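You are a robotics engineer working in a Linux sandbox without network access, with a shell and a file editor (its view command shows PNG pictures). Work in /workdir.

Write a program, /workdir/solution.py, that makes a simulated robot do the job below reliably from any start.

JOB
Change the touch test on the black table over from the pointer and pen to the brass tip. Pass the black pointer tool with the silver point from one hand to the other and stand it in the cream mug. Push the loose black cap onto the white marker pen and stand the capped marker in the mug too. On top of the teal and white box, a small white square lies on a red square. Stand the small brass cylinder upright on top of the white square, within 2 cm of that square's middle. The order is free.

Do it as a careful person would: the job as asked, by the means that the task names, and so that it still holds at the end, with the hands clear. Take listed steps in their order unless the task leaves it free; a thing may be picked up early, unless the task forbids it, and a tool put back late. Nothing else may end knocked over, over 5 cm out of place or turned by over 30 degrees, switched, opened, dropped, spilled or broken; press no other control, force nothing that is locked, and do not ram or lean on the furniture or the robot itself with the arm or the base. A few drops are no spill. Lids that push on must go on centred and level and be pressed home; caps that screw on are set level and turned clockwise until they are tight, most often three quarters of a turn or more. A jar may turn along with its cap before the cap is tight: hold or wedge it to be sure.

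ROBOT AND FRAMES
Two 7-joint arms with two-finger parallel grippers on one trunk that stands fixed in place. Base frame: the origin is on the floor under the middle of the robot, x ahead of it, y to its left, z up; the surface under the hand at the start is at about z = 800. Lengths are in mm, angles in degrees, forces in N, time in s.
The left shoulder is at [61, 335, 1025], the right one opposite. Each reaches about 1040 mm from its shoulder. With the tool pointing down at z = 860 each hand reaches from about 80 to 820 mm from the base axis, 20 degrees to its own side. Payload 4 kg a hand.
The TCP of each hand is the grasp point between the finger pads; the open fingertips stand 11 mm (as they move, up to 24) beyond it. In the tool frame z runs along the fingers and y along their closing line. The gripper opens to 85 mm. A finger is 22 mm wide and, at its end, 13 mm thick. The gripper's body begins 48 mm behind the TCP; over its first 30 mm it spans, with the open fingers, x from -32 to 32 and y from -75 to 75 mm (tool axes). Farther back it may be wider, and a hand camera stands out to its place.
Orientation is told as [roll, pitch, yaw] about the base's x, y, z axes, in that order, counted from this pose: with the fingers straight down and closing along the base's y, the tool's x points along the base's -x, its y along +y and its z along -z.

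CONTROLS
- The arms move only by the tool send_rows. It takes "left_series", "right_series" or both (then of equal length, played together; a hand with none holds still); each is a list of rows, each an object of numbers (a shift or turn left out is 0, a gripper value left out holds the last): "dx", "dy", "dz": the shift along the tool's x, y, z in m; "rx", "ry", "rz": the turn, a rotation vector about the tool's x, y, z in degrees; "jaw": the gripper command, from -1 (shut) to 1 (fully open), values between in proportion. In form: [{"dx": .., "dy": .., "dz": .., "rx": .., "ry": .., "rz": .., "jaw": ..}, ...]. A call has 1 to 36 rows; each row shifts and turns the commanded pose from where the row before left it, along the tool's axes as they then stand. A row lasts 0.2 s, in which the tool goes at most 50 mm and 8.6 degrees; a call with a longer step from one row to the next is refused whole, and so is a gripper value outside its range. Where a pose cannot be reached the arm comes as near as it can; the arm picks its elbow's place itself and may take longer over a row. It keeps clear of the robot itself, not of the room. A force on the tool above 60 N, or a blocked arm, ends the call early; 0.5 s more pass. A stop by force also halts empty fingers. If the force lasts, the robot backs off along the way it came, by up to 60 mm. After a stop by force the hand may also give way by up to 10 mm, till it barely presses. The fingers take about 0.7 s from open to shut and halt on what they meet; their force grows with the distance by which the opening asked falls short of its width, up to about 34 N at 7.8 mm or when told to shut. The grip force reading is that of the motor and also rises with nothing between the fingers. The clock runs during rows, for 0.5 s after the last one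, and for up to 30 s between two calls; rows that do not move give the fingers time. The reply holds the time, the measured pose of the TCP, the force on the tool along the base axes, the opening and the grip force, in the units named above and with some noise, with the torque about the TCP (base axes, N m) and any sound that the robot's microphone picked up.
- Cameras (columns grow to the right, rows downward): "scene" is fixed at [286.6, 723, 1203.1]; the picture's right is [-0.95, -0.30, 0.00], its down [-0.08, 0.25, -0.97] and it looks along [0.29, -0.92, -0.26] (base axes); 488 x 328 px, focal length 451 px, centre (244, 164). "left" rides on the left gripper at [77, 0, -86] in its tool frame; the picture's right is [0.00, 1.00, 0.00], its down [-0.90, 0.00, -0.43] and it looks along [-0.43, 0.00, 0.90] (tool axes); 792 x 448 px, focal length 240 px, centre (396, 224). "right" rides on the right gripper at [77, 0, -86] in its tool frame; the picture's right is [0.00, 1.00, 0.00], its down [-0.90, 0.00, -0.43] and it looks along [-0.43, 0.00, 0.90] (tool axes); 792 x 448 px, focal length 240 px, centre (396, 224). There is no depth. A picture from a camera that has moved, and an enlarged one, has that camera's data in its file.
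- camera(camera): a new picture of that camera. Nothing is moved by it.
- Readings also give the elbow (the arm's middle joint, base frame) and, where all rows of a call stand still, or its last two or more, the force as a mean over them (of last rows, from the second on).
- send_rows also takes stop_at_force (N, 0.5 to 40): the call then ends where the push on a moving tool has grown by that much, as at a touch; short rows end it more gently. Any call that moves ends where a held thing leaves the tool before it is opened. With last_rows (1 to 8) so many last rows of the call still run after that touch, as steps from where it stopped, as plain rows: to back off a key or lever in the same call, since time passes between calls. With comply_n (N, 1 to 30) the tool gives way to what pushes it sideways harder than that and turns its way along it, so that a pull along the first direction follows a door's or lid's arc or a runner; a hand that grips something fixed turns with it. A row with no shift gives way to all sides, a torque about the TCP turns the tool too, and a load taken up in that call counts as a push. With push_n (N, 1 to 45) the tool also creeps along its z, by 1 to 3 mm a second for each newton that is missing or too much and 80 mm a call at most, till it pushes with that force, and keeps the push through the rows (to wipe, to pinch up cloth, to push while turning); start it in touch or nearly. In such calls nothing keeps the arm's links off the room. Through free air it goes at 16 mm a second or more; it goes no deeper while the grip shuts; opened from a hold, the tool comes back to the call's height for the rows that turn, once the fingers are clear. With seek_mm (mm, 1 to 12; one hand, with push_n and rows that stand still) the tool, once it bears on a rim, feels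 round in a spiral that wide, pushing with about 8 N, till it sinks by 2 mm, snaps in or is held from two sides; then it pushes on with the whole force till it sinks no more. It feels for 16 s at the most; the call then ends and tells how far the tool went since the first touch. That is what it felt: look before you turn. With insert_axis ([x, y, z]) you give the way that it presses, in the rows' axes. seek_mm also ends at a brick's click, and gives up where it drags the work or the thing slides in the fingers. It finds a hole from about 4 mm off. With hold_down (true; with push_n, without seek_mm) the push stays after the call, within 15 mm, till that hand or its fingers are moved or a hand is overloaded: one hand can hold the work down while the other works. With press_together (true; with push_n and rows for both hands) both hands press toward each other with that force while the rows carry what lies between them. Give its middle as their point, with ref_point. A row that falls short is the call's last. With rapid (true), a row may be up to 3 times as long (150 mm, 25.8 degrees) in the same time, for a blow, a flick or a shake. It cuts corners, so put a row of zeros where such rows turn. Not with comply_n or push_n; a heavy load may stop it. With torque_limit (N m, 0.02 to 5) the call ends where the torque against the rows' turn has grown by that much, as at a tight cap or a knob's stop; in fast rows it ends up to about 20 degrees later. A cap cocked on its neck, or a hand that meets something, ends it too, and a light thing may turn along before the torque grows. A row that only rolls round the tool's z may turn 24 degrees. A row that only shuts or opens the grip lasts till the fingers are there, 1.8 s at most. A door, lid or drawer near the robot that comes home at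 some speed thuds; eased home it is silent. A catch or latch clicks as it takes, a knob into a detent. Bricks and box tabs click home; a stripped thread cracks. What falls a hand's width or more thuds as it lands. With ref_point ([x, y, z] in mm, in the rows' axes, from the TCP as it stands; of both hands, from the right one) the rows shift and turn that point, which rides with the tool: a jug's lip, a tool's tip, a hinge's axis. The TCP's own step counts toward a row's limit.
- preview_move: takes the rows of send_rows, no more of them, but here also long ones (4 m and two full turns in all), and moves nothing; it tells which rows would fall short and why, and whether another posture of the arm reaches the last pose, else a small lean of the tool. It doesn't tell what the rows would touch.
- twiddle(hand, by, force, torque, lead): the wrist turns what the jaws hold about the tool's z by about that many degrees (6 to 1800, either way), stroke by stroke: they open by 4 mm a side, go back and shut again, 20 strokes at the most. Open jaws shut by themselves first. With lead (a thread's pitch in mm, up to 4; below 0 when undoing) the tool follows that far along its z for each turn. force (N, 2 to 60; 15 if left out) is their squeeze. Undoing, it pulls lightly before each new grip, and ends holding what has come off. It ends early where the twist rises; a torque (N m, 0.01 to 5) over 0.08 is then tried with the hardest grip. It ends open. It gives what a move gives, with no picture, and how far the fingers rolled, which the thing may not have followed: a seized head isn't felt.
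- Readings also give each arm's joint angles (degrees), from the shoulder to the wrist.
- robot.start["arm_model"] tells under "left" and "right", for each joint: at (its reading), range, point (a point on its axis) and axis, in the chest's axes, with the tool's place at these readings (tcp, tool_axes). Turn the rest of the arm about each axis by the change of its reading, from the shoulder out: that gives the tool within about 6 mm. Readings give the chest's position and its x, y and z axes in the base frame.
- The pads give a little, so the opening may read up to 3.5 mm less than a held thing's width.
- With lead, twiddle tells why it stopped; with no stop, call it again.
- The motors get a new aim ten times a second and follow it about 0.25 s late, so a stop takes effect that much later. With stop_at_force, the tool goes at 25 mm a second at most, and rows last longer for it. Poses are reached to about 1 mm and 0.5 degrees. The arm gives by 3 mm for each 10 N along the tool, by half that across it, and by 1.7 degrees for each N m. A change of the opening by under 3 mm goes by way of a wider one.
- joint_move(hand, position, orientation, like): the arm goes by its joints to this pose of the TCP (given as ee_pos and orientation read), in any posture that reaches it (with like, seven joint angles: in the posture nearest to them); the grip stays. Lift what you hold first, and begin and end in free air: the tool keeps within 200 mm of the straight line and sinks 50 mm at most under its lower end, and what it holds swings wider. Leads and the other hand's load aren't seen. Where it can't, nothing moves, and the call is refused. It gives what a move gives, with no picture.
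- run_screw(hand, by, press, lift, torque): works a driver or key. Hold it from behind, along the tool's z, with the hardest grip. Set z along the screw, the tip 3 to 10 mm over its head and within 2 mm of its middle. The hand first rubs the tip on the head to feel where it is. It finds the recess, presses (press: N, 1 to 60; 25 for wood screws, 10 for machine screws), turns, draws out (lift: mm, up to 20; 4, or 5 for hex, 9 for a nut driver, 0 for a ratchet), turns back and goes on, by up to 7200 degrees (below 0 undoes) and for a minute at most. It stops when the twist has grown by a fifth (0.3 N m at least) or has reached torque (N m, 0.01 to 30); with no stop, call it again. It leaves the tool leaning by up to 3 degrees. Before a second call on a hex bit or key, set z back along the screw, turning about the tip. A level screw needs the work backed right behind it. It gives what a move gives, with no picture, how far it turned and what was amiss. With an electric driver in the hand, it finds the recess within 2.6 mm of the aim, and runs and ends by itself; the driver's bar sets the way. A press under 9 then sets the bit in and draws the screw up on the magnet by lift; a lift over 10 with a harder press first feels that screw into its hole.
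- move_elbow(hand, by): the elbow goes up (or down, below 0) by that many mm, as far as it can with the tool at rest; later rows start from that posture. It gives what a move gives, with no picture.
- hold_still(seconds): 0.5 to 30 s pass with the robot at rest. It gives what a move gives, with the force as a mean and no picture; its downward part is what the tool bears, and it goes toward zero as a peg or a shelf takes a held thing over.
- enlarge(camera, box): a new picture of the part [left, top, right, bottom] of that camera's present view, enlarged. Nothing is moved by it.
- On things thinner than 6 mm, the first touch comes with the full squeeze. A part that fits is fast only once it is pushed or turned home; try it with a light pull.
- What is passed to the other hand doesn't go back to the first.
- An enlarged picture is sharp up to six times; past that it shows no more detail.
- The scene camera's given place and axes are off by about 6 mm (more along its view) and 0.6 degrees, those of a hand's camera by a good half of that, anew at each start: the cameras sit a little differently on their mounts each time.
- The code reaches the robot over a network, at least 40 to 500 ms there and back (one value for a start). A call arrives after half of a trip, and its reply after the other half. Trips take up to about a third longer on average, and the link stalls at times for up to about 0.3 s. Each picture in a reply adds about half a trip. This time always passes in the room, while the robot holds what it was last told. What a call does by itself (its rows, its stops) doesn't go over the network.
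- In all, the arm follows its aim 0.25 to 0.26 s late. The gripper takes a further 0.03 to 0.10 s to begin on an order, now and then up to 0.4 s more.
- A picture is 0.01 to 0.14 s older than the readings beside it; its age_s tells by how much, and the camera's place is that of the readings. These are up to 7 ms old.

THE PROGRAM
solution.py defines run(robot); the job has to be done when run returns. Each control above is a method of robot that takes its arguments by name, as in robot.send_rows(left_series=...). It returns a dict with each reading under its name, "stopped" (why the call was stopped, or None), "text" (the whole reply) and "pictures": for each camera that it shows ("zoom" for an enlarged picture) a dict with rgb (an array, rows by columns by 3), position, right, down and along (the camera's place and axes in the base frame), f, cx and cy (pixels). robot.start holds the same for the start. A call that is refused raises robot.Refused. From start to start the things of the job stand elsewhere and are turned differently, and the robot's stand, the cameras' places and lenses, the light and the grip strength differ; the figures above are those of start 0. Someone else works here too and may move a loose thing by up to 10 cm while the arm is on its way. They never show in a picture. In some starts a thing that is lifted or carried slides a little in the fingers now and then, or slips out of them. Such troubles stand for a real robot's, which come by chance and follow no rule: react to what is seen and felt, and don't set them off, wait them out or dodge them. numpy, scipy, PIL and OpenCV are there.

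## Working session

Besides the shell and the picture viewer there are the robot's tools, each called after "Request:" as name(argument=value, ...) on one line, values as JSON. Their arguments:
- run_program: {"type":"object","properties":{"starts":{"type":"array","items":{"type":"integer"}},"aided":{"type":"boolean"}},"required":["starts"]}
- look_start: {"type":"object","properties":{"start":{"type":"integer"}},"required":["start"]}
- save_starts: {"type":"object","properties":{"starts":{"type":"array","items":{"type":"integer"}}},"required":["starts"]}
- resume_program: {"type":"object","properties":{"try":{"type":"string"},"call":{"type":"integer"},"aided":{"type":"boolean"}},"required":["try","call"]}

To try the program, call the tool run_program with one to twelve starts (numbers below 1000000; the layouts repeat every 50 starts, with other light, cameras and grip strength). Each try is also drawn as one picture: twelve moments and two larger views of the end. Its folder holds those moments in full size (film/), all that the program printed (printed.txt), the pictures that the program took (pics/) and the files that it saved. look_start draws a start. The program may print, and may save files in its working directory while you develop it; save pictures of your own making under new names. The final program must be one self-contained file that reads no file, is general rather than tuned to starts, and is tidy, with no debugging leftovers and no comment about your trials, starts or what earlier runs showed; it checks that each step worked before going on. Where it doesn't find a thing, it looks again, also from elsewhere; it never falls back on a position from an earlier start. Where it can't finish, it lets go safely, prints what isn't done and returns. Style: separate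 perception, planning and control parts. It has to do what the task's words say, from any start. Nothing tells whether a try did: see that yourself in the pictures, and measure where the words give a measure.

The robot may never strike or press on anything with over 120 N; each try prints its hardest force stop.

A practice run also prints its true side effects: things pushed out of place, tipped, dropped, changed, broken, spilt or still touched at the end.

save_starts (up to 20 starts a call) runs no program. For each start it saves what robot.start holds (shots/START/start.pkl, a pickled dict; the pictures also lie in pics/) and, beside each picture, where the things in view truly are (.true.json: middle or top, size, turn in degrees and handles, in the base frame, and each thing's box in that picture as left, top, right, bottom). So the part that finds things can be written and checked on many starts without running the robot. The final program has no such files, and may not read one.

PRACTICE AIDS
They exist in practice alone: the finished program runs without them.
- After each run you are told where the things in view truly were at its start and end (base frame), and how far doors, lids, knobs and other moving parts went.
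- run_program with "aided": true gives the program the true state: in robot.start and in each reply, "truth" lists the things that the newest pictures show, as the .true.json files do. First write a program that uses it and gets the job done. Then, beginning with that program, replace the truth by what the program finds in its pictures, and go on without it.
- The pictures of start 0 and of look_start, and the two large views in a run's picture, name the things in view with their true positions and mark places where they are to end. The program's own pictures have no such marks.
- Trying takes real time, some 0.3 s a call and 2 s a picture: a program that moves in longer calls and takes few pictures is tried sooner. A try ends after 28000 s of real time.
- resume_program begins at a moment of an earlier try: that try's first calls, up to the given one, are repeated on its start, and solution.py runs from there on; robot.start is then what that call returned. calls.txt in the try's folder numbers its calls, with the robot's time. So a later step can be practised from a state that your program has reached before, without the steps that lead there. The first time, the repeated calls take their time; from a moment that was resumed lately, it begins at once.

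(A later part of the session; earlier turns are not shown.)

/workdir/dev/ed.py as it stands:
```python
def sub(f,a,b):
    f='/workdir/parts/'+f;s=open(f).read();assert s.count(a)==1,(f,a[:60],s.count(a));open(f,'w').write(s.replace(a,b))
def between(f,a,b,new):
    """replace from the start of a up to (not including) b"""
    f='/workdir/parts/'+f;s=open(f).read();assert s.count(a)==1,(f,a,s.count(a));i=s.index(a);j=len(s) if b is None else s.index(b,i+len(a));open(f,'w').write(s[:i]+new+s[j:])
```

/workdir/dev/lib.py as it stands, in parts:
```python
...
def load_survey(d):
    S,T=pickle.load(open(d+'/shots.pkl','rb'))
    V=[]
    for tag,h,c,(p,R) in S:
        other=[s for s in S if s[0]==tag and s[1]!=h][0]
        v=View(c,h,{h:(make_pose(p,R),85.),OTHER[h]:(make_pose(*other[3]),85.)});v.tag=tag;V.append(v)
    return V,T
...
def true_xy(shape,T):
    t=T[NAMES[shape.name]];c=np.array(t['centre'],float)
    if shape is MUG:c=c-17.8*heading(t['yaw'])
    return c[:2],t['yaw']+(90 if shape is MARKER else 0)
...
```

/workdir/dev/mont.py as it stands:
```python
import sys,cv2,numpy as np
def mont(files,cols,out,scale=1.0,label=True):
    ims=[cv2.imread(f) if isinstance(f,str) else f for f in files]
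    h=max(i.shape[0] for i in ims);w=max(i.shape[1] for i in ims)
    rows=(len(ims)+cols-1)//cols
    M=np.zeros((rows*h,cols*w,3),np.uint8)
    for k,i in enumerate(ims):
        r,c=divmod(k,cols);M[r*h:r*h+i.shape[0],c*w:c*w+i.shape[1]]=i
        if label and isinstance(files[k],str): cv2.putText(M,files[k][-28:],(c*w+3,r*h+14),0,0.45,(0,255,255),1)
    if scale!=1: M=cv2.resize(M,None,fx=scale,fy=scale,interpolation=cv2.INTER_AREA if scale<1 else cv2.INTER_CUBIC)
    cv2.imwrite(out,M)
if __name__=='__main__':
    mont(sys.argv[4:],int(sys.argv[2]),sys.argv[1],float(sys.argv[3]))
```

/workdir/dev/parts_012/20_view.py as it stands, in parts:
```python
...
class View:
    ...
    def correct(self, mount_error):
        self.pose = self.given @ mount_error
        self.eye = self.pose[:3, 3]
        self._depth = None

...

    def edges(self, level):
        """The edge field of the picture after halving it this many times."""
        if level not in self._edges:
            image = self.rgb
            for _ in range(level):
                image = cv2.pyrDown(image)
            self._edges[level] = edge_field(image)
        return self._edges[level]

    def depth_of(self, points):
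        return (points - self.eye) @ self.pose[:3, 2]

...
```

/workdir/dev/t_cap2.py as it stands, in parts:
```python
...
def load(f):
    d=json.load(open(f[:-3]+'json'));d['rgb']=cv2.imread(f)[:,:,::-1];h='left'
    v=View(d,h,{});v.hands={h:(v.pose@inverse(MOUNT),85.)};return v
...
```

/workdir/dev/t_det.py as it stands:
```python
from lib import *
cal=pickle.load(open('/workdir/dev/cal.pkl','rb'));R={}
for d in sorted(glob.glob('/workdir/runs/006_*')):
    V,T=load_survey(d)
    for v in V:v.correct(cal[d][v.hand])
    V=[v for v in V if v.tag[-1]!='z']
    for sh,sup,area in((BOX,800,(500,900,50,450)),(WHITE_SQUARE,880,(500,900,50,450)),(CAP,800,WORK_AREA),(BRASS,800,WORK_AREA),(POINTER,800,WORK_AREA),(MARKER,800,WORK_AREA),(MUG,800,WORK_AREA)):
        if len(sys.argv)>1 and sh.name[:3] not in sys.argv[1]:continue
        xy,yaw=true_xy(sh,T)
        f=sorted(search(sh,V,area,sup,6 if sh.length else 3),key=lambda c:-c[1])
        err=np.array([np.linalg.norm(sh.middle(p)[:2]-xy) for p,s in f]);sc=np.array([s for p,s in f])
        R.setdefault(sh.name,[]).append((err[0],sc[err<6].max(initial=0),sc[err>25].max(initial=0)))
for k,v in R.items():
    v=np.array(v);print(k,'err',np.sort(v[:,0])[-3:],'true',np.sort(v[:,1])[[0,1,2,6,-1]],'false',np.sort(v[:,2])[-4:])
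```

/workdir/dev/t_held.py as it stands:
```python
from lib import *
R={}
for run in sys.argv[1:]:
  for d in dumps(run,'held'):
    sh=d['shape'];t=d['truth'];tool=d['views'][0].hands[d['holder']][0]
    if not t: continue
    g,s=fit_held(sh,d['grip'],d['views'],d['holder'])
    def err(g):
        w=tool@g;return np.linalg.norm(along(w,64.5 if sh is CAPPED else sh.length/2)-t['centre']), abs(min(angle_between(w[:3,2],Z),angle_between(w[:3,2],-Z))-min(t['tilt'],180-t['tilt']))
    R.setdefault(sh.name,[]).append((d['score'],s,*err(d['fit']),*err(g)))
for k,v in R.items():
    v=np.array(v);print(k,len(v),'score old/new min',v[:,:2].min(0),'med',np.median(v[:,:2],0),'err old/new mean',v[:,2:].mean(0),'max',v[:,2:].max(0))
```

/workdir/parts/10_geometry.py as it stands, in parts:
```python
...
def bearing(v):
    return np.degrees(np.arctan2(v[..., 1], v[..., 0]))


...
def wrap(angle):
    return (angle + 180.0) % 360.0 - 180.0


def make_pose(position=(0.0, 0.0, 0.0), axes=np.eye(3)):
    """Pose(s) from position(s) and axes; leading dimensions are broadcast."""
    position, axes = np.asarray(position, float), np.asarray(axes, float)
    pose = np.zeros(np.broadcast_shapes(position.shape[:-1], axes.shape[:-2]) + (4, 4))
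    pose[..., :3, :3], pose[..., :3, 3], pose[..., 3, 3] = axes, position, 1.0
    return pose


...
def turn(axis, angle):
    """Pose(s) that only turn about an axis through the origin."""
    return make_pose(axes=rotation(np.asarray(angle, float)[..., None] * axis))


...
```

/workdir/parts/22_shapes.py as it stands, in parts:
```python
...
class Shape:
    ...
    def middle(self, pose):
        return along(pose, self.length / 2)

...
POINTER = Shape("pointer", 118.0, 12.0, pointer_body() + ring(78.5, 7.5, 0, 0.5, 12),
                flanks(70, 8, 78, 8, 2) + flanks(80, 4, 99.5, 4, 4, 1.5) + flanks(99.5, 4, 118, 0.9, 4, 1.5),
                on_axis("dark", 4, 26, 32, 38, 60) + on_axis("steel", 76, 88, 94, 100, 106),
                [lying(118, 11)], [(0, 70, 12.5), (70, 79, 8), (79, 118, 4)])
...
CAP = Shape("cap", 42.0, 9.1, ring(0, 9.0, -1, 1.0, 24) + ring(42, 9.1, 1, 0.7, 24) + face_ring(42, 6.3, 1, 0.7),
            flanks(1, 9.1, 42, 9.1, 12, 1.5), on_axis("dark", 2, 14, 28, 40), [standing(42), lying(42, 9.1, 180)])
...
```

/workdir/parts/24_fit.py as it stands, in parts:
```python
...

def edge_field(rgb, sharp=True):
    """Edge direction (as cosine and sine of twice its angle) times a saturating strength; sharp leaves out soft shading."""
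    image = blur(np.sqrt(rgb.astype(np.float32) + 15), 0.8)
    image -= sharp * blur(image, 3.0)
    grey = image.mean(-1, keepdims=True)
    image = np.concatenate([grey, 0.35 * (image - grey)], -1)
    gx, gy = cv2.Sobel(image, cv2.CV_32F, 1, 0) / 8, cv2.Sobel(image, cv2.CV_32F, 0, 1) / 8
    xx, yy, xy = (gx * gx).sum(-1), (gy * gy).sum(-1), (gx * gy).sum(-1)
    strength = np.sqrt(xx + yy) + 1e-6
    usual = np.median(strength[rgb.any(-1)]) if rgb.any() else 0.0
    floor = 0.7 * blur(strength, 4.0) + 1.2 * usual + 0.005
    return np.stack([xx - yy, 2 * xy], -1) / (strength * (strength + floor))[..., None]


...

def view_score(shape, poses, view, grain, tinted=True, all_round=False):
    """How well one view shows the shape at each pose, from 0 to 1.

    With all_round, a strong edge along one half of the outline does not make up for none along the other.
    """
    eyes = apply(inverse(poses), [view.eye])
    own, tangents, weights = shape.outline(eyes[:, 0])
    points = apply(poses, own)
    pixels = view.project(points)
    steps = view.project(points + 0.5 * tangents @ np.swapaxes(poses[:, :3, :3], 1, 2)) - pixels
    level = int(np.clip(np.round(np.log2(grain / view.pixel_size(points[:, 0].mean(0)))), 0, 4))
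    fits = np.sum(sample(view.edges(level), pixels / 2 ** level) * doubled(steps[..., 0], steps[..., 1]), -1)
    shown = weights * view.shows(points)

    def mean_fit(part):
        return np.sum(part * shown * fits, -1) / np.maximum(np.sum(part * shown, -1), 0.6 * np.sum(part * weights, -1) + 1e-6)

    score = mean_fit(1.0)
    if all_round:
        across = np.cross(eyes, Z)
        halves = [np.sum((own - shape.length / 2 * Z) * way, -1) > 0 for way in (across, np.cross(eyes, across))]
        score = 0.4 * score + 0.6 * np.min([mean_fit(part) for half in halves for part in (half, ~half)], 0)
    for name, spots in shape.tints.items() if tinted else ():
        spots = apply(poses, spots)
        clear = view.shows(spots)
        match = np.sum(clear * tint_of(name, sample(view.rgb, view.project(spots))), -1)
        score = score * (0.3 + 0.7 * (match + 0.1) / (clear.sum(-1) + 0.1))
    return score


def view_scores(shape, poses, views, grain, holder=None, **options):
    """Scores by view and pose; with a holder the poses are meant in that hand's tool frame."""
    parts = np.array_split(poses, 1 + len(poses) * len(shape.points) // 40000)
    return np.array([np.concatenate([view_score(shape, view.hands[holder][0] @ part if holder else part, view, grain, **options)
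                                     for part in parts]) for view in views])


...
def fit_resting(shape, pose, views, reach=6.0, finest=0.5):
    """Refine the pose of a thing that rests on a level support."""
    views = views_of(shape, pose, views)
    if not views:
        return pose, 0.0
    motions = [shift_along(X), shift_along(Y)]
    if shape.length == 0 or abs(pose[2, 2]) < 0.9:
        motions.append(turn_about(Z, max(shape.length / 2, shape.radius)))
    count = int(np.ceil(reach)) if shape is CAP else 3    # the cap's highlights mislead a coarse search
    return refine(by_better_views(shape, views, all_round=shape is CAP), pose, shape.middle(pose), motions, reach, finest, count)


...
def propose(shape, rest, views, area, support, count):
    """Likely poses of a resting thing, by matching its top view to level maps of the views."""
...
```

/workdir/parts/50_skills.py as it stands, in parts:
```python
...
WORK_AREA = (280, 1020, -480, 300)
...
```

```bash
cd /workdir/dev && cat > e1.py <<'E'
from ed import *
sub('24_fit.py','def edge_field(rgb, sharp=True):','def edge_field(rgb, sharp):')
sub('24_fit.py','''tinted=True, all_round=False):
    """How well one view shows the shape at each pose, from 0 to 1.

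    With all_round, a strong edge along one half of the outline does not make up for none along the other.
    """''','''tinted=True, faint=False):
    """How well one view shows the shape at each pose, from 0 to 1.

    For a faint thing only sharp edges count, and those along one half of it do not make up for the other.
    """''')
sub('24_fit.py','    if all_round:','    if faint:')
sub('24_fit.py','all_round=shape is CAP','faint=shape is CAP')
sub('24_fit.py','view.edges(level)','view.edges(level, faint)')
between('20_view.py','    def edges(self, level):','    def depth_of','''    def edges(self, level, sharp):
        """The edge field of the picture after halving it this many times."""
        if (level, sharp) not in self._edges:
            image = self.rgb
            for _ in range(level):
                image = cv2.pyrDown(image)
            self._edges[level, sharp] = edge_field(image, sharp)
        return self._edges[level, sharp]

''')
E
python3 e1.py; RUNS="010_start13 011_start10 011_start16 011_start5 011_start9 012_start1 012_start12 012_start24 012_start8"
python3 t_det.py poi,mar,cap > o1.txt & python3 t_held.py $RUNS | grep '^cap ' > o2.txt; wait; cat o1.txt o2.txt
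```

```text
cap err [1.41 1.41 1.41] true [0.44 0.44 0.45 0.48 0.5 ] false [0.31 0.31 0.33 0.34]
pointer err [  1.41   1.41 322.88] true [0.   0.39 0.45 0.48 0.52] false [0.24 0.25 0.25 0.27]
marker err [1.   1.41 1.41] true [0.39 0.4  0.4  0.43 0.46] false [0.24 0.24 0.24 0.26]
cap 14 score old/new min [0.31 0.3 ] med [0.44 0.44] err old/new mean [1.47 1.86 1.44 1.57] max [2.54 3.67 2.32 2.39]
```

```bash
cd /workdir/dev && cat > t_x.py <<'E'
from lib import *
cal=pickle.load(open('/workdir/dev/cal.pkl','rb'))
for d in sorted(glob.glob('/workdir/runs/006_*')):
    V,T=load_survey(d)
    for v in V:v.correct(cal[d][v.hand])
    V=[v for v in V if v.tag[-1]!='z'];sh=POINTER
    xy,yaw=true_xy(sh,T)
    P=propose(sh,sh.rests[0],V,WORK_AREA,800,6)
    o=[(round(np.linalg.norm(sh.middle(p)[:2]-xy)),round(float(wrap(bearing(p[:3,2])-yaw))),round(fit_resting(sh,p,V,finest=1.)[1],2)) for p in P[:3]]
    p=make_pose((*xy,800))@turn(Z,yaw)@sh.rests[0].pose
    print(d[-7:],xy,yaw,o,view_scores(sh,fit_resting(sh,p,V,2)[0][None],V,.5).ravel())
E
python3 t_x.py
```

```text
_start0 [ 770. -274.] -89.0 [(236, -12, 0.24), (218, -1, 0.22), (216, -12, 0.2)] [0.05 0.18 0.   0.3  0.   0.   0.39 0.55]
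_start1 [943.  80.] 108.0 [(393, -8, 0.21), (350, 162, 0.22), (5, 8, 0.45)] [0.   0.   0.   0.   0.   0.   0.55 0.46]
start11 [ 559. -100.] 108.0 [(4, 3, 0.52), (10, -13, 0.32), (16, 3, 0.36)] [0.45 0.46 0.   0.59 0.37 0.46 0.52 0.3 ]
start13 [919.  24.] -33.0 [(312, -57, 0.22), (310, -68, 0.25), (324, -52, 0.27)] [0.   0.   0.   0.   0.   0.   0.41 0.4 ]
start15 [474. -90.] 57.0 [(3, 1, 0.52), (10, 6, 0.32), (101, -158, 0.21)] [0.5  0.38 0.   0.55 0.53 0.36 0.   0.  ]
start17 [775.  33.] 175.0 [(5, 0, 0.52), (75, 179, 0.24), (208, 95, 0.21)] [0.3  0.   0.45 0.   0.   0.02 0.55 0.49]
start19 [697.  -6.] -175.0 [(3, 0, 0.51), (165, 74, 0.2), (151, 74, 0.22)] [0.43 0.   0.21 0.   0.45 0.52 0.55 0.47]
start23 [740.  -9.] 27.0 [(1, -1, 0.48), (144, -128, 0.22), (158, -128, 0.2)] [0.33 0.25 0.3  0.15 0.09 0.1  0.54 0.41]
start29 [627. -57.] 82.0 [(3, 3, 0.52), (79, 177, 0.22), (64, 177, 0.25)] [0.32 0.35 0.   0.46 0.57 0.48 0.52 0.39]
_start3 [868. -35.] 28.0 [(300, -124, 0.24), (314, 72, 0.24), (295, -129, 0.21)] [0.   0.   0.   0.   0.   0.   0.45 0.35]
_start5 [506. -45.] 74.0 [(2, 0, 0.48), (11, 0, 0.34), (10, -11, 0.32)] [0.49 0.42 0.18 0.44 0.54 0.25 0.37 0.  ]
_start7 [741. -47.] 8.0 [(3, 3, 0.47), (180, -109, 0.2), (179, -82, 0.19)] [0.   0.26 0.   0.2  0.11 0.09 0.49 0.48]
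```

```bash
cd /workdir && ls -la . parts dev && wc -l parts/*.py && cat dev/build.sh
```

```text
.:
total 140
drwxr-xr-x  8 agent agent   4096 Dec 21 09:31 .
drwxr-xr-x 22 root  root    4096 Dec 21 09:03 ..
drwxr-xr-x  4 agent agent   4096 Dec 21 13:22 dev
drwxr-xr-x  2 agent agent   4096 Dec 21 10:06 parts
drwxr-xr-x  2 agent agent   4096 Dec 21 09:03 pics
drwxr-xr-x 35 agent agent   4096 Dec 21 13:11 runs
drwxr-xr-x 32 agent agent   4096 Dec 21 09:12 shots
-rw-r--r--  1 agent agent 108069 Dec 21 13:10 solution.py
drwxr-xr-x  3 agent agent   4096 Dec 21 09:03 start0

dev:
total 7280
drwxr-xr-x 4 agent agent    4096 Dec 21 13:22 .
drwxr-xr-x 8 agent agent    4096 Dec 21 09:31 ..
-rwxr-xr-x 1 agent agent     267 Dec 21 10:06 build.sh
-rw-r--r-- 1 agent agent    4400 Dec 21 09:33 cal.pkl
-rw-r--r-- 1 agent agent    1000 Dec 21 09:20 cam.py
-rw-r--r-- 1 agent agent   74305 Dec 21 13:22 cap.pkl
-rw-r--r-- 1 agent agent    5175 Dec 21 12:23 debug.py
-rw-r--r-- 1 agent agent    1185 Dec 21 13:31 e1.py
-rw-r--r-- 1 agent agent     398 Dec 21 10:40 ed.py
-rw-r--r-- 1 agent agent    1156 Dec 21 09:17 head.py
-rwxr-xr-x 1 agent agent     319 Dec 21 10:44 lg.sh
-rw-r--r-- 1 agent agent    1905 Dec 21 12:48 lib.py
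-rw-r--r-- 1 agent agent 4183945 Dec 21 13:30 m1.png
-rw-r--r-- 1 agent agent 3009210 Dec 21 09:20 m2.png
-rw-r--r-- 1 agent agent     733 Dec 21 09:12 mont.py
-rw-r--r-- 1 agent agent     268 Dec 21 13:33 o1.txt
-rw-r--r-- 1 agent agent     118 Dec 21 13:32 o2.txt
drwxr-xr-x 2 agent agent    4096 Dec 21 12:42 parts_012
drwxr-xr-x 2 agent agent    4096 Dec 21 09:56 parts_old
-rw-r--r-- 1 agent agent     940 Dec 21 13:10 s_cap.py
-rw-r--r-- 1 agent agent    1014 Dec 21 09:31 t_cal.py
-rw-r--r-- 1 agent agent    1204 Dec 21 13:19 t_cap.py
-rw-r--r-- 1 agent agent    2441 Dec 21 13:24 t_cap2.py
-rw-r--r-- 1 agent agent    1310 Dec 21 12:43 t_cover.py
-rw-r--r-- 1 agent agent     879 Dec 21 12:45 t_cover2.py
-rw-r--r-- 1 agent agent     952 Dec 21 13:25 t_det.py
-rw-r--r-- 1 agent agent    1183 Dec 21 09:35 t_dim.py
-rw-r--r-- 1 agent agent    1238 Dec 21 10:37 t_far.py
-rw-r--r-- 1 agent agent     682 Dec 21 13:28 t_held.py
-rw-r--r-- 1 agent agent    1087 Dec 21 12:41 t_l2.py
-rw-r--r-- 1 agent agent     703 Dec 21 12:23 t_mug.py
-rw-r--r-- 1 agent agent     950 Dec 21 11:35 t_mug2.py
-rw-r--r-- 1 agent agent    1339 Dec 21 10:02 t_plan.py
-rw-r--r-- 1 agent agent    1863 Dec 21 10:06 t_plan2.py
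-rw-r--r-- 1 agent agent    2637 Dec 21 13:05 t_prop.py
-rw-r--r-- 1 agent agent     660 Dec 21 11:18 t_roles.py
-rw-r--r-- 1 agent agent     683 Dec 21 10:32 t_speed.py
-rw-r--r-- 1 agent agent     596 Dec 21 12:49 t_sq.py
-rw-r--r-- 1 agent agent    2320 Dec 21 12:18 t_top.py
-rw-r--r-- 1 agent agent     601 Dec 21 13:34 t_x.py
-rw-r--r-- 1 agent agent    1035 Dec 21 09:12 tab.py
-rw-r--r-- 1 agent agent     477 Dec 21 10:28 v_held.py
-rw-r--r-- 1 agent agent     464 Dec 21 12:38 v_lay.py
-rw-r--r-- 1 agent agent     331 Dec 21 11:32 v_mug.py
-rw-r--r-- 1 agent agent     614 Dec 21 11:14 v_x.py

parts:
total 136
drwxr-xr-x 2 agent agent  4096 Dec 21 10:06 .
drwxr-xr-x 8 agent agent  4096 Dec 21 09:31 ..
-rw-r--r-- 1 agent agent   666 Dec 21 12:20 00_head.py
-rw-r--r-- 1 agent agent  4634 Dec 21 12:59 10_geometry.py
-rw-r--r-- 1 agent agent  7257 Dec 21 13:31 20_view.py
-rw-r--r-- 1 agent agent  8783 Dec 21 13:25 22_shapes.py
-rw-r--r-- 1 agent agent 12855 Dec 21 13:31 24_fit.py
-rw-r--r-- 1 agent agent  9362 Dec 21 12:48 30_space.py
-rw-r--r-- 1 agent agent 17224 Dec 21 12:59 32_plans.py
-rw-r--r-- 1 agent agent  6458 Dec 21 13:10 40_control.py
-rw-r--r-- 1 agent agent 25282 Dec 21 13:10 50_skills.py
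-rw-r--r-- 1 agent agent 10070 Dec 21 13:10 60_job.py
    20 parts/00_head.py
   125 parts/10_geometry.py
   153 parts/20_view.py
   161 parts/22_shapes.py
   254 parts/24_fit.py
   200 parts/30_space.py
   327 parts/32_plans.py
   143 parts/40_control.py
   485 parts/50_skills.py
   226 parts/60_job.py
  2094 total
#!/bin/bash
cd /workdir
if [ "$1" = final ]; then cat parts/*.py > solution.py; else cat parts/*.py dev/debug.py $1 > solution.py; fi
python3 -m pyflakes solution.py 2>/dev/null | head; python3 -c "import ast;ast.parse(open('solution.py').read())"; wc -l solution.py
```

```bash
cd /workdir && cat parts/00_head.py parts/10_geometry.py parts/20_view.py parts/22_shapes.py
```

```text
"""Change the touch test over from pointer and pen to the brass tip.

The brass cylinder is stood on the white square, the pointer is passed from hand to hand
and stood in the mug, and the marker is capped between the two hands and stood in the mug.

The file has five parts: geometry, perception, planning, control and the job itself.
Lengths are in mm and angles in degrees; poses are 4 x 4 matrices in the base frame.
"""
import copy
import functools
import heapq
import itertools
from dataclasses import dataclass

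import cv2
import numpy as np
from scipy import fft, signal
from scipy.optimize import least_squares
from scipy.spatial.transform import Rotation

# ======================================================================================
# Geometry
# ======================================================================================

HANDS = ("left", "right")
OTHER = {"left": "right", "right": "left"}
SIDE = {"left": 1.0, "right": -1.0}
X, Y, Z = np.eye(3)
TABLE_Z = 800.0
FULL_OPENING = 85.0
CAMERA_PLACE = np.array([77.0, 0.0, -86.0])  # in the tool frame
SIGHT = np.array([-0.24, 0.0, 0.97])         # a line of sight that passes well clear of the fingers
READING_AXES = np.diag([-1.0, 1.0, -1.0])    # the tool's axes at orientation [0, 0, 0]
WORKING_AXES = np.diag([1.0, -1.0, -1.0])    # fingers down, camera on the far side


def unit(v):
    v = np.asarray(v, float)
    return v / np.maximum(np.linalg.norm(v, axis=-1, keepdims=True), 1e-9)


def heading(angle):
    """Level unit vector(s) at this angle from the base's x."""
    a = np.radians(angle)
    return np.stack([np.cos(a), np.sin(a), np.zeros_like(a)], -1)


def bearing(v):
    return np.degrees(np.arctan2(v[..., 1], v[..., 0]))


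def angle_between(a, b):
    return np.degrees(np.arccos(np.clip(np.sum(unit(a) * unit(b), -1), -1.0, 1.0)))


def wrap(angle):
    return (angle + 180.0) % 360.0 - 180.0


def make_pose(position=(0.0, 0.0, 0.0), axes=np.eye(3)):
    """Pose(s) from position(s) and axes; leading dimensions are broadcast."""
    position, axes = np.asarray(position, float), np.asarray(axes, float)
    pose = np.zeros(np.broadcast_shapes(position.shape[:-1], axes.shape[:-2]) + (4, 4))
    pose[..., :3, :3], pose[..., :3, 3], pose[..., 3, 3] = axes, position, 1.0
    return pose


def rotation(vector):
    vector = np.asarray(vector, float)
    matrices = Rotation.from_rotvec(vector.reshape(-1, 3), degrees=True).as_matrix()
    return matrices.reshape(vector.shape[:-1] + (3, 3))


def turn(axis, angle):
    """Pose(s) that only turn about an axis through the origin."""
    return make_pose(axes=rotation(np.asarray(angle, float)[..., None] * axis))


def shifted(pose, by):
    return make_pose(pose[..., :3, 3] + by, pose[..., :3, :3])


def inverse(pose):
    return np.linalg.inv(pose)


def apply(pose, points):
    """Points (m x 3) in the frame of pose(s), taken to the outer frame."""
    return np.asarray(points, float) @ np.swapaxes(pose[..., :3, :3], -1, -2) + pose[..., None, :3, 3]


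def along(pose, distance):
    """The point that lies this far along a pose's z."""
    return pose[..., :3, 3] + pose[..., :3, 2] * distance


def turned_about(pose, point, vector):
    """Pose(s) turned by rotation vector(s) about a point."""
    return shifted(make_pose(axes=rotation(vector)) @ shifted(pose, -point), point)


def distance_between(a, b, lever=100.0):
    """How far poses are apart, a turn counting as the way that it moves the end of a lever."""
    turning = np.linalg.norm(a[..., :3, :3] - b[..., :3, :3], axis=(-2, -1)) / np.sqrt(2)
    return np.linalg.norm(a[..., :3, 3] - b[..., :3, 3], axis=-1) + lever * turning


def grid(*values):
    """All combinations of the given values, one flat array for each."""
    return [g.ravel() for g in np.meshgrid(*[np.asarray(v, float) for v in values], indexing="ij")]


def swing(direction):
    """Rotation vector of the shortest turn from straight down to this direction."""
    return unit(np.cross(-Z, direction)) * angle_between(-Z, direction)[..., None]


def tool_pose(position, tilt, azimuth, twist):
    """Tool leaning by tilt so that it points toward azimuth, its camera toward twist."""
    lean = rotation(np.asarray(tilt, float)[..., None] * np.cross(heading(azimuth), Z))
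    return make_pose(position, lean @ rotation(np.asarray(twist, float)[..., None] * Z) @ WORKING_AXES)


def fingertip(opening):
    """How far the fingertips stand beyond the TCP; they swing on a parallel linkage."""
    return np.sqrt(57.15 ** 2 - (opening / 2 - 6.2) ** 2) - 33.15


def hand_boxes(opening):
    """The hand as boxes (lowest corner, highest corner) in its tool frame, fingers first."""
    tip, half = fingertip(opening), opening / 2
    wide = max(64.0, half + 33)
    one_side = [((-11, half, tip - 38), (11, half + 13, tip)),
                ((-15, half, tip - 56), (15, half + 30, tip - 33)),
                ((-20, min(half, 8), -100), (20, wide, tip - 54))]
    boxes = []
    for low, high in one_side:
        boxes += [(low, high), ((low[0], -high[1], low[2]), (high[0], -low[1], high[2]))]
    return np.array(boxes + [((-32, -40, -80), (32, 40, -48)), ((-42, -45, -150), (42, 45, -80))], float)


def box_corners(low, high):
    return np.array(list(itertools.product(*zip(low, high))), float)


# ======================================================================================
# Perception
# ======================================================================================

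class View:
    """One picture with its camera, and where the hands were when it was taken."""

    def __init__(self, picture, hand, hands):
        self.rgb = np.ascontiguousarray(picture["rgb"], np.uint8)
        self.f, self.cx, self.cy = picture["f"], picture["cx"], picture["cy"]
        axes = np.column_stack([picture["right"], picture["down"], picture["along"]])
        self.given = make_pose(picture["position"], Rotation.from_matrix(axes).as_matrix())
        self.hand, self.hands = hand, hands
        self._edges = {}
        self.correct(np.eye(4))

    def correct(self, mount_error):
        self.pose = self.given @ mount_error
        self.eye = self.pose[:3, 3]
        self._depth = None

    def project(self, points):
        """Pixel indices of points; those behind the camera land far outside the picture."""
        p = (points - self.eye) @ self.pose[:3, :3]
        depth = np.maximum(p[..., 2:], 1e-2)
        return (self.f * p[..., :2] / depth + (self.cx - 0.5, self.cy - 0.5)).astype(np.float32)

    def on_level(self, pixels, z):
        """Where the rays through these pixels meet the height z."""
        flat = (np.asarray(pixels, float) + 0.5 - (self.cx, self.cy)) / self.f
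        rays = np.concatenate([flat, np.ones_like(flat[..., :1])], -1) @ self.pose[:3, :3].T
        return self.eye + rays * (z - self.eye[2]) / rays[..., 2:]

    def pixel_size(self, point):
        return max(self.depth_of(point), 1.0) / self.f

    def edges(self, level, sharp):
        """The edge field of the picture after halving it this many times."""
        if (level, sharp) not in self._edges:
            image = self.rgb
            for _ in range(level):
                image = cv2.pyrDown(image)
            self._edges[level, sharp] = edge_field(image, sharp)
        return self._edges[level, sharp]

    def depth_of(self, points):
        return (points - self.eye) @ self.pose[:3, 2]

    def shows(self, points):
        """Whether points lie in the picture, neither hidden by a hand nor seen close against one."""
        if self._depth is None:
            self._depth = np.full(self.rgb.shape[:2], 1e4, np.float32)
            parts = [apply(tool, box_corners(low - 0.8, high + 0.8))
                     for tool, opening in self.hands.values() for low, high in hand_boxes(opening)]
            for corners in sorted(parts, key=lambda part: -self.depth_of(part).mean()):
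                depths = self.depth_of(corners)
                if np.sum(depths > 5) >= 3:
                    pixels = self.project(corners[depths > 5]).round().astype(np.int32)
                    cv2.fillConvexPoly(self._depth, cv2.convexHull(pixels), float(depths.mean()))
            self._depth[[0, 1, -2, -1]] = self._depth[:, [0, 1, -2, -1]] = 0
        return sample(self._depth, self.project(points), cv2.INTER_NEAREST) > np.abs(self.depth_of(points)) + 25


def sample(image, pixels, method=cv2.INTER_LINEAR):
    """Interpolated image values at pixel indices of any shape; zero outside."""
    flat = pixels.reshape(-1, 2)
    rows = np.concatenate([flat, np.zeros((-len(flat) % 256, 2), np.float32)]).reshape(-1, 256, 2)
    values = cv2.remap(image, rows, None, method)
    return values.reshape((-1,) + image.shape[2:])[:len(flat)].reshape(pixels.shape[:-1] + image.shape[2:])


def level_grid(area, z, step):
    """Points of a level map over area = (x0, x1, y0, y1); rows go along x, columns along y."""
    x, y = np.meshgrid(np.arange(area[0], area[1], step), np.arange(area[2], area[3], step), indexing="ij")
    return np.stack([x, y, np.full(x.shape, z)], -1)


def blur(image, sigma):
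    return cv2.GaussianBlur(image, (0, 0), sigma)


# --- calibration of the hand cameras on the table's mottling ---------------------------

def table_pattern(view, points):
    """The table's mottling as a level map, and where that map is valid."""
    pixels = view.project(points)
    grey = np.log(sample(view.rgb, pixels).astype(np.float32).mean(-1) + 10)
    valid = view.shows(points) & (grey < np.log(170))
    valid &= (view.eye[2] - points[..., 2]) > 0.55 * np.linalg.norm(points - view.eye, axis=-1)
    valid = cv2.erode(valid.astype(np.uint8), np.ones((5, 5), np.uint8))
    return np.clip(blur(grey, 1.0) - blur(grey, 4.0), -0.08, 0.08), valid


def window(image, i, j, half):
    return image[i - half:i + half + 1, j - half:j + half + 1]


def match_patches(first, second, reach, half=15):
    """Map indices of patches in the first pattern and of the same patches in the second."""
    (a, a_valid), (b, b_valid) = first, second
    both = cv2.erode(a_valid & b_valid, np.ones((2 * half + 1, 2 * half + 1), np.uint8))
    b_norms = np.sqrt(np.abs(cv2.boxFilter(b * b, -1, (2 * half + 1, 2 * half + 1), normalize=False)))
    edge = half + reach
    matches = []
    for i in range(edge, a.shape[0] - edge, half + 5):
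        for j in range(edge, a.shape[1] - edge, half + 5):
            if not both[i, j]:
                continue
            patch = window(a, i, j, half)
            likeness = (signal.fftconvolve(window(b, i, j, edge), patch[::-1, ::-1], "valid")
                        / (window(b_norms, i, j, reach) * np.linalg.norm(patch) + 1e-9))
            u, v = np.unravel_index(likeness.argmax(), likeness.shape)
            if likeness[u, v] > 0.65 and 0 < min(u, v) and max(u, v) < 2 * reach:
                du, dv = [(c[0] - c[2]) / (2 * (c[0] - 2 * c[1] + c[2]) - 1e-9)
                          for c in (likeness[u - 1:u + 2, v], likeness[u, v - 1:v + 2])]
                matches.append((i, j, i + u + du - reach, j + v + dv - reach))
    return np.array(matches).reshape(-1, 4)


def calibrate(views, area=(200, 950, -550, 350), step=1.5):
    """Mount errors of both hand cameras that make all views agree on the table's pattern."""
    points = level_grid(area, TABLE_Z, step)
    errors = np.zeros(12)

    def mounts(values):
        return {hand: make_pose(v[:3], rotation(v[3:])) for hand, v in zip(HANDS, values.reshape(2, 6))}

    def set_mounts(values):
        poses = mounts(values)
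        for view in views:
            view.correct(poses[view.hand])

    def pixels_of(view, indices):
        return view.project(points[0, 0] + step * np.pad(indices, ((0, 0), (0, 1))))

    def disagreement(values):
        set_mounts(values)
        gaps = [(a.on_level(pa, TABLE_Z) - b.on_level(pb, TABLE_Z))[:, :2].ravel() for a, pa, b, pb in pairs]
        return np.concatenate(gaps + [values / np.tile([20, 20, 20, 2, 2, 2], 2)])

    for reach in (12, 4):
        set_mounts(errors)
        patterns = [table_pattern(view, points) for view in views]
        pairs = []
        for (a, first), (b, second) in itertools.combinations(zip(views, patterns), 2):
            found = match_patches(first, second, reach)
            if len(found) >= 5:
                pairs.append((a, pixels_of(a, found[:, :2]), b, pixels_of(b, found[:, 2:])))
        errors = least_squares(disagreement, errors, loss="cauchy", f_scale=reach / 10, max_nfev=30).x
    set_mounts(errors)
    return mounts(errors)


# --- what the things look like ---------------------------------------------------------

def ring(z, radius, facing, weight=1.0, count=16):
    """Outline samples (point, tangent, two face normals, weight) of a rim about the z axis."""
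    radial = heading(np.arange(count) * 360.0 / count)
    return [(radius * n + z * Z, np.cross(Z, n), n, facing * Z, weight) for n in radial]


def face_ring(z, radius, facing, weight=1.0, count=16):
    """Outline samples of a circle that lies in an end face and shows only from that end."""
    return [(point, tangent, face, face, weight) for point, tangent, _, face, _ in ring(z, radius, facing, count=count)]


def edge(start, end, normals, count, weight=1.0):
    """Outline samples of the straight edge between two faces."""
    start, end = np.array(start, float), np.array(end, float)
    return [(start + (end - start) * (k + 0.5) / count, unit(end - start), *normals, weight) for k in range(count)]


def lid(half_x, half_y, count):
    """Outline samples of a rectangular top face at z = 0."""
    corners = [(half_x, half_y, 0), (-half_x, half_y, 0), (-half_x, -half_y, 0), (half_x, -half_y, 0)]
    return [s for a, b in zip(corners, corners[1:] + corners[:1]) for s in edge(a, b, (Z, Z), count)]


def slab(half, top, bottom, weight):
    """Outline samples of a square slab, whose far edges show only from well above."""
    samples = []
    for out in heading(np.arange(0, 360, 90)):
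        across = np.cross(Z, out)
        start, end = half * (out - across), half * (out + across)
        samples += edge(start + top * Z, end + top * Z, (out + Z, out + Z), 6, weight)
        samples += edge(start + bottom * Z, end + bottom * Z, (out, out), 6, weight)
        samples += edge(end + top * Z, end + bottom * Z, (out, across), 2, weight * (top - bottom) / half)
    return samples


def flanks(z0, r0, z1, r1, count, weight=1.0):
    """Samples (z, radius, slope, side, weight) of the two flanks of a cylinder or cone."""
    return [(z0 + (z1 - z0) * t, r0 + (r1 - r0) * t, (r1 - r0) / (z1 - z0), side, weight)
            for t in (np.arange(count) + 0.5) / count for side in (-1, 1)]


def on_axis(tint, *distances):
    return [(tint, (0, 0, z)) for z in distances]


def pointer_body():
    """Edges of the pointer's chamfered body and of the screws in its face."""
    section = np.array([(11, 8.5, 0), (7.5, 12, 0), (-7.5, 12, 0), (-11, 8.5, 0),
                        (-11, -8.5, 0), (-7.5, -12, 0), (7.5, -12, 0), (11, -8.5, 0)], float)
    normals = unit(np.cross(np.roll(section, -1, 0) - section, Z))
    samples = [(point, tangent, -Z, -Z, weight) for point, tangent, _, _, weight in lid(7.5, 8.5, 3)]
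    for k, corner in enumerate(section):
        following, normal = section[(k + 1) % 8], normals[k]
        samples += edge(corner + 3.5 * Z, corner + 66.5 * Z, (normals[k - 1], normal), 6, 0.7)
        samples += edge(corner + 3.5 * Z, following + 3.5 * Z, (normal - Z, normal), 2, 0.7)
        samples += edge(corner + 66.5 * Z, following + 66.5 * Z, (normal + Z, normal), 2, 0.5)
    face = turn(Y, 90)[:3, :3]
    for z in (14.5, 49.5):
        samples += [(face @ p + (11, 0, z), face @ t, X, X, w) for p, t, _, _, w in ring(0, 3.4, 1, 0.7, 6)]
    return samples


def ramp(value, zero, one):
    return np.clip((value - zero) / (one - zero), 0.0, 1.0)


TINTS = {
    "dark": lambda r, g, b: ramp(g, 190, 130) * ramp((r - b) / (r + b + 40), 0.25, 0.15),
    "white": lambda r, g, b: ramp(np.minimum(g, b + 40), 90, 150),
    "steel": lambda r, g, b: ramp(np.minimum(g, b + 20), 60, 120),
    "brass": lambda r, g, b: np.maximum(ramp((np.minimum(r, 1.2 * g) - b) / (r + b + 30), 0.08, 0.22),
                                        0.7 * ramp(np.minimum(r, g), 190, 220)),
    "red": lambda r, g, b: ramp(r - np.maximum(g, b), 8, 30),
}


class Shape:
    """A thing's outline and colours in its own frame; z runs from its back end to its front end."""

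    def __init__(self, name, length, radius, edges, limbs=(), tints=(), rests=(), solids=None):
        self.name, self.length, self.radius, self.rests = name, length, radius, rests
        self.points, self.tangents, self.normal_a, self.normal_b, self.weights = map(np.array, zip(*edges))
        self.limbs = np.array(limbs, float).reshape(-1, 5)
        self.tints = {name: np.array([p for t, p in tints if t == name], float) for name in sorted({t for t, _ in tints})}
        self.solids = solids or [(0.0, length, radius)]
        self.reversal = make_pose(length * Z) @ turn(X, 180)

    def middle(self, pose):
        return along(pose, self.length / 2)

    def part(self, z0, z1):
        """The same shape with only the outline between two stations."""
        part, kept = copy.copy(self), (z0 <= self.points[:, 2]) & (self.points[:, 2] <= z1)
        for name in ("points", "tangents", "normal_a", "normal_b", "weights"):
            setattr(part, name, getattr(self, name)[kept])
        part.limbs = self.limbs[(z0 <= self.limbs[:, 0]) & (self.limbs[:, 0] <= z1)]
        return part

    def outline(self, eyes):
        """Points, tangents and weights of the outline as seen from each eye (own frame)."""
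        n = len(eyes)
        seen = [eyes @ normal.T > np.sum(normal * self.points, -1) for normal in (self.normal_a, self.normal_b)]
        z, radius, slope, side, weight = self.limbs.T
        cosine = (radius + slope * (eyes[:, 2:] - z)) / (np.hypot(eyes[:, :1], eyes[:, 1:2]) + 1e-6)
        radial = heading(bearing(eyes)[:, None] + side * np.degrees(np.arccos(np.clip(cosine, -1, 1))))
        points = np.concatenate([np.tile(self.points, (n, 1, 1)), radial * radius[:, None] + z[:, None] * Z], 1)
        tangents = np.concatenate([np.tile(self.tangents, (n, 1, 1)), radial * slope[:, None] + Z], 1)
        weights = np.concatenate([(seen[0] | seen[1]) * self.weights, (np.abs(cosine) < 1) * weight], 1)
        return points, tangents, weights


@dataclass
class Rest:
    """A way to rest: the pose over the origin of the support, and how its look repeats with yaw."""
    pose: np.ndarray
    level: float
    period: float


def lying(length, radius, period=360):
    return Rest(make_pose((-length / 2, 0, radius), turn(Y, 90)[:3, :3] @ turn(Z, 180)[:3, :3]), radius, period)


def standing(length):
    return Rest(make_pose((0, 0, length), WORKING_AXES), length, 0)


def flat(height, period):
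    return Rest(make_pose((0, 0, height)), height, period)


MUG_BORE, MUG_DEPTH = 35.5, 87.0
BARREL_END = 100.0
BARREL_EDGES = ring(0, 5.5, -1, 0.5) + ring(12.5, 8.3, 0) + ring(BARREL_END, 8.3, 0)
BARREL_LIMBS = flanks(4, 7.8, 12, 7.8, 2) + flanks(13, 8.5, 99, 8.5, 10)
BARREL_TINTS = on_axis("white", 22, 28, 34, 56, 78, 84, 90) + on_axis("dark", 3, 110)

POINTER = Shape("pointer", 118.0, 12.0, pointer_body() + ring(78.5, 7.5, 0, 0.5, 12),
                flanks(70, 8, 78, 8, 2) + flanks(80, 4, 99.5, 4, 4, 1.5) + flanks(99.5, 4, 118, 0.9, 4, 1.5),
                on_axis("dark", 4, 26, 32, 38, 60) + on_axis("steel", 76, 88, 94, 100, 106),
                [lying(118, 11)], [(0, 70, 12.5), (70, 79, 8), (79, 118, 4)])
MARKER = Shape("marker", 129.0, 8.5, BARREL_EDGES + ring(122, 3, 1, 0.5, 8) + face_ring(BARREL_END, 6.3, 1, 0.5),
               BARREL_LIMBS + flanks(102, 6.3, 115.5, 6.3, 4, 1.5) + flanks(115.5, 6.3, 122, 3, 2, 1.5)
               + flanks(122, 1.7, 129, 0.8, 2), BARREL_TINTS, [lying(129, 8.5)], [(0, 100, 8.5), (100, 129, 6)])
CAPPED = Shape("capped marker", 142.0, 9.0, BARREL_EDGES + ring(142, 9, 1),
               BARREL_LIMBS + flanks(102, 9.1, 141, 9.1, 7, 1.5), BARREL_TINTS + on_axis("dark", 106, 120, 130, 138),
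               [lying(142, 8.8)])
CAP = Shape("cap", 42.0, 9.1, ring(0, 9.0, -1, 1.0, 24) + ring(42, 9.1, 1, 0.7, 24) + face_ring(42, 6.3, 1, 0.7),
            flanks(1, 9.1, 42, 9.1, 12, 1.5), on_axis("dark", 2, 14, 28, 40), [standing(42), lying(42, 9.1, 180)])
BRASS = Shape("brass cylinder", 40.0, 12.5, ring(0, 12.3, -1, 1.0, 24) + ring(40, 12.3, 1, 0.7, 24),
              flanks(1, 12.5, 39, 12.5, 6), on_axis("brass", 1, 8, 16, 24, 32), [standing(40), lying(40, 12.5, 180)])
MUG = Shape("mug", 95.0, 39.5, ring(0, 39.5, -1, 1.0, 36) + ring(0, 35.7, -1, 0.5, 36), flanks(5, 39.5, 85, 39, 6),
            [("white", 37.5 * n) for n in heading(np.arange(0, 360, 30))], [standing(95)])
BOX = Shape("box", 0.0, 200.0, lid(111, 165, 16),
            tints=[("white", (x, y, 0)) for x in (-100, 0, 100) for y in (-150, -75, 75, 150)], rests=[flat(80, 180)])
WHITE_SQUARE = Shape("white square", 0.0, 28.0, slab(12.4, 0, -5, 0.6) + slab(19.8, -5, -17, 1.0),  # on the red one
                     tints=[("red", (x, y, -5)) for x in (-16.5, -8, 8, 16.5) for y in (-16.5, -8, 8, 16.5)
                            if max(abs(x), abs(y)) > 8], rests=[flat(17, 90)])
```

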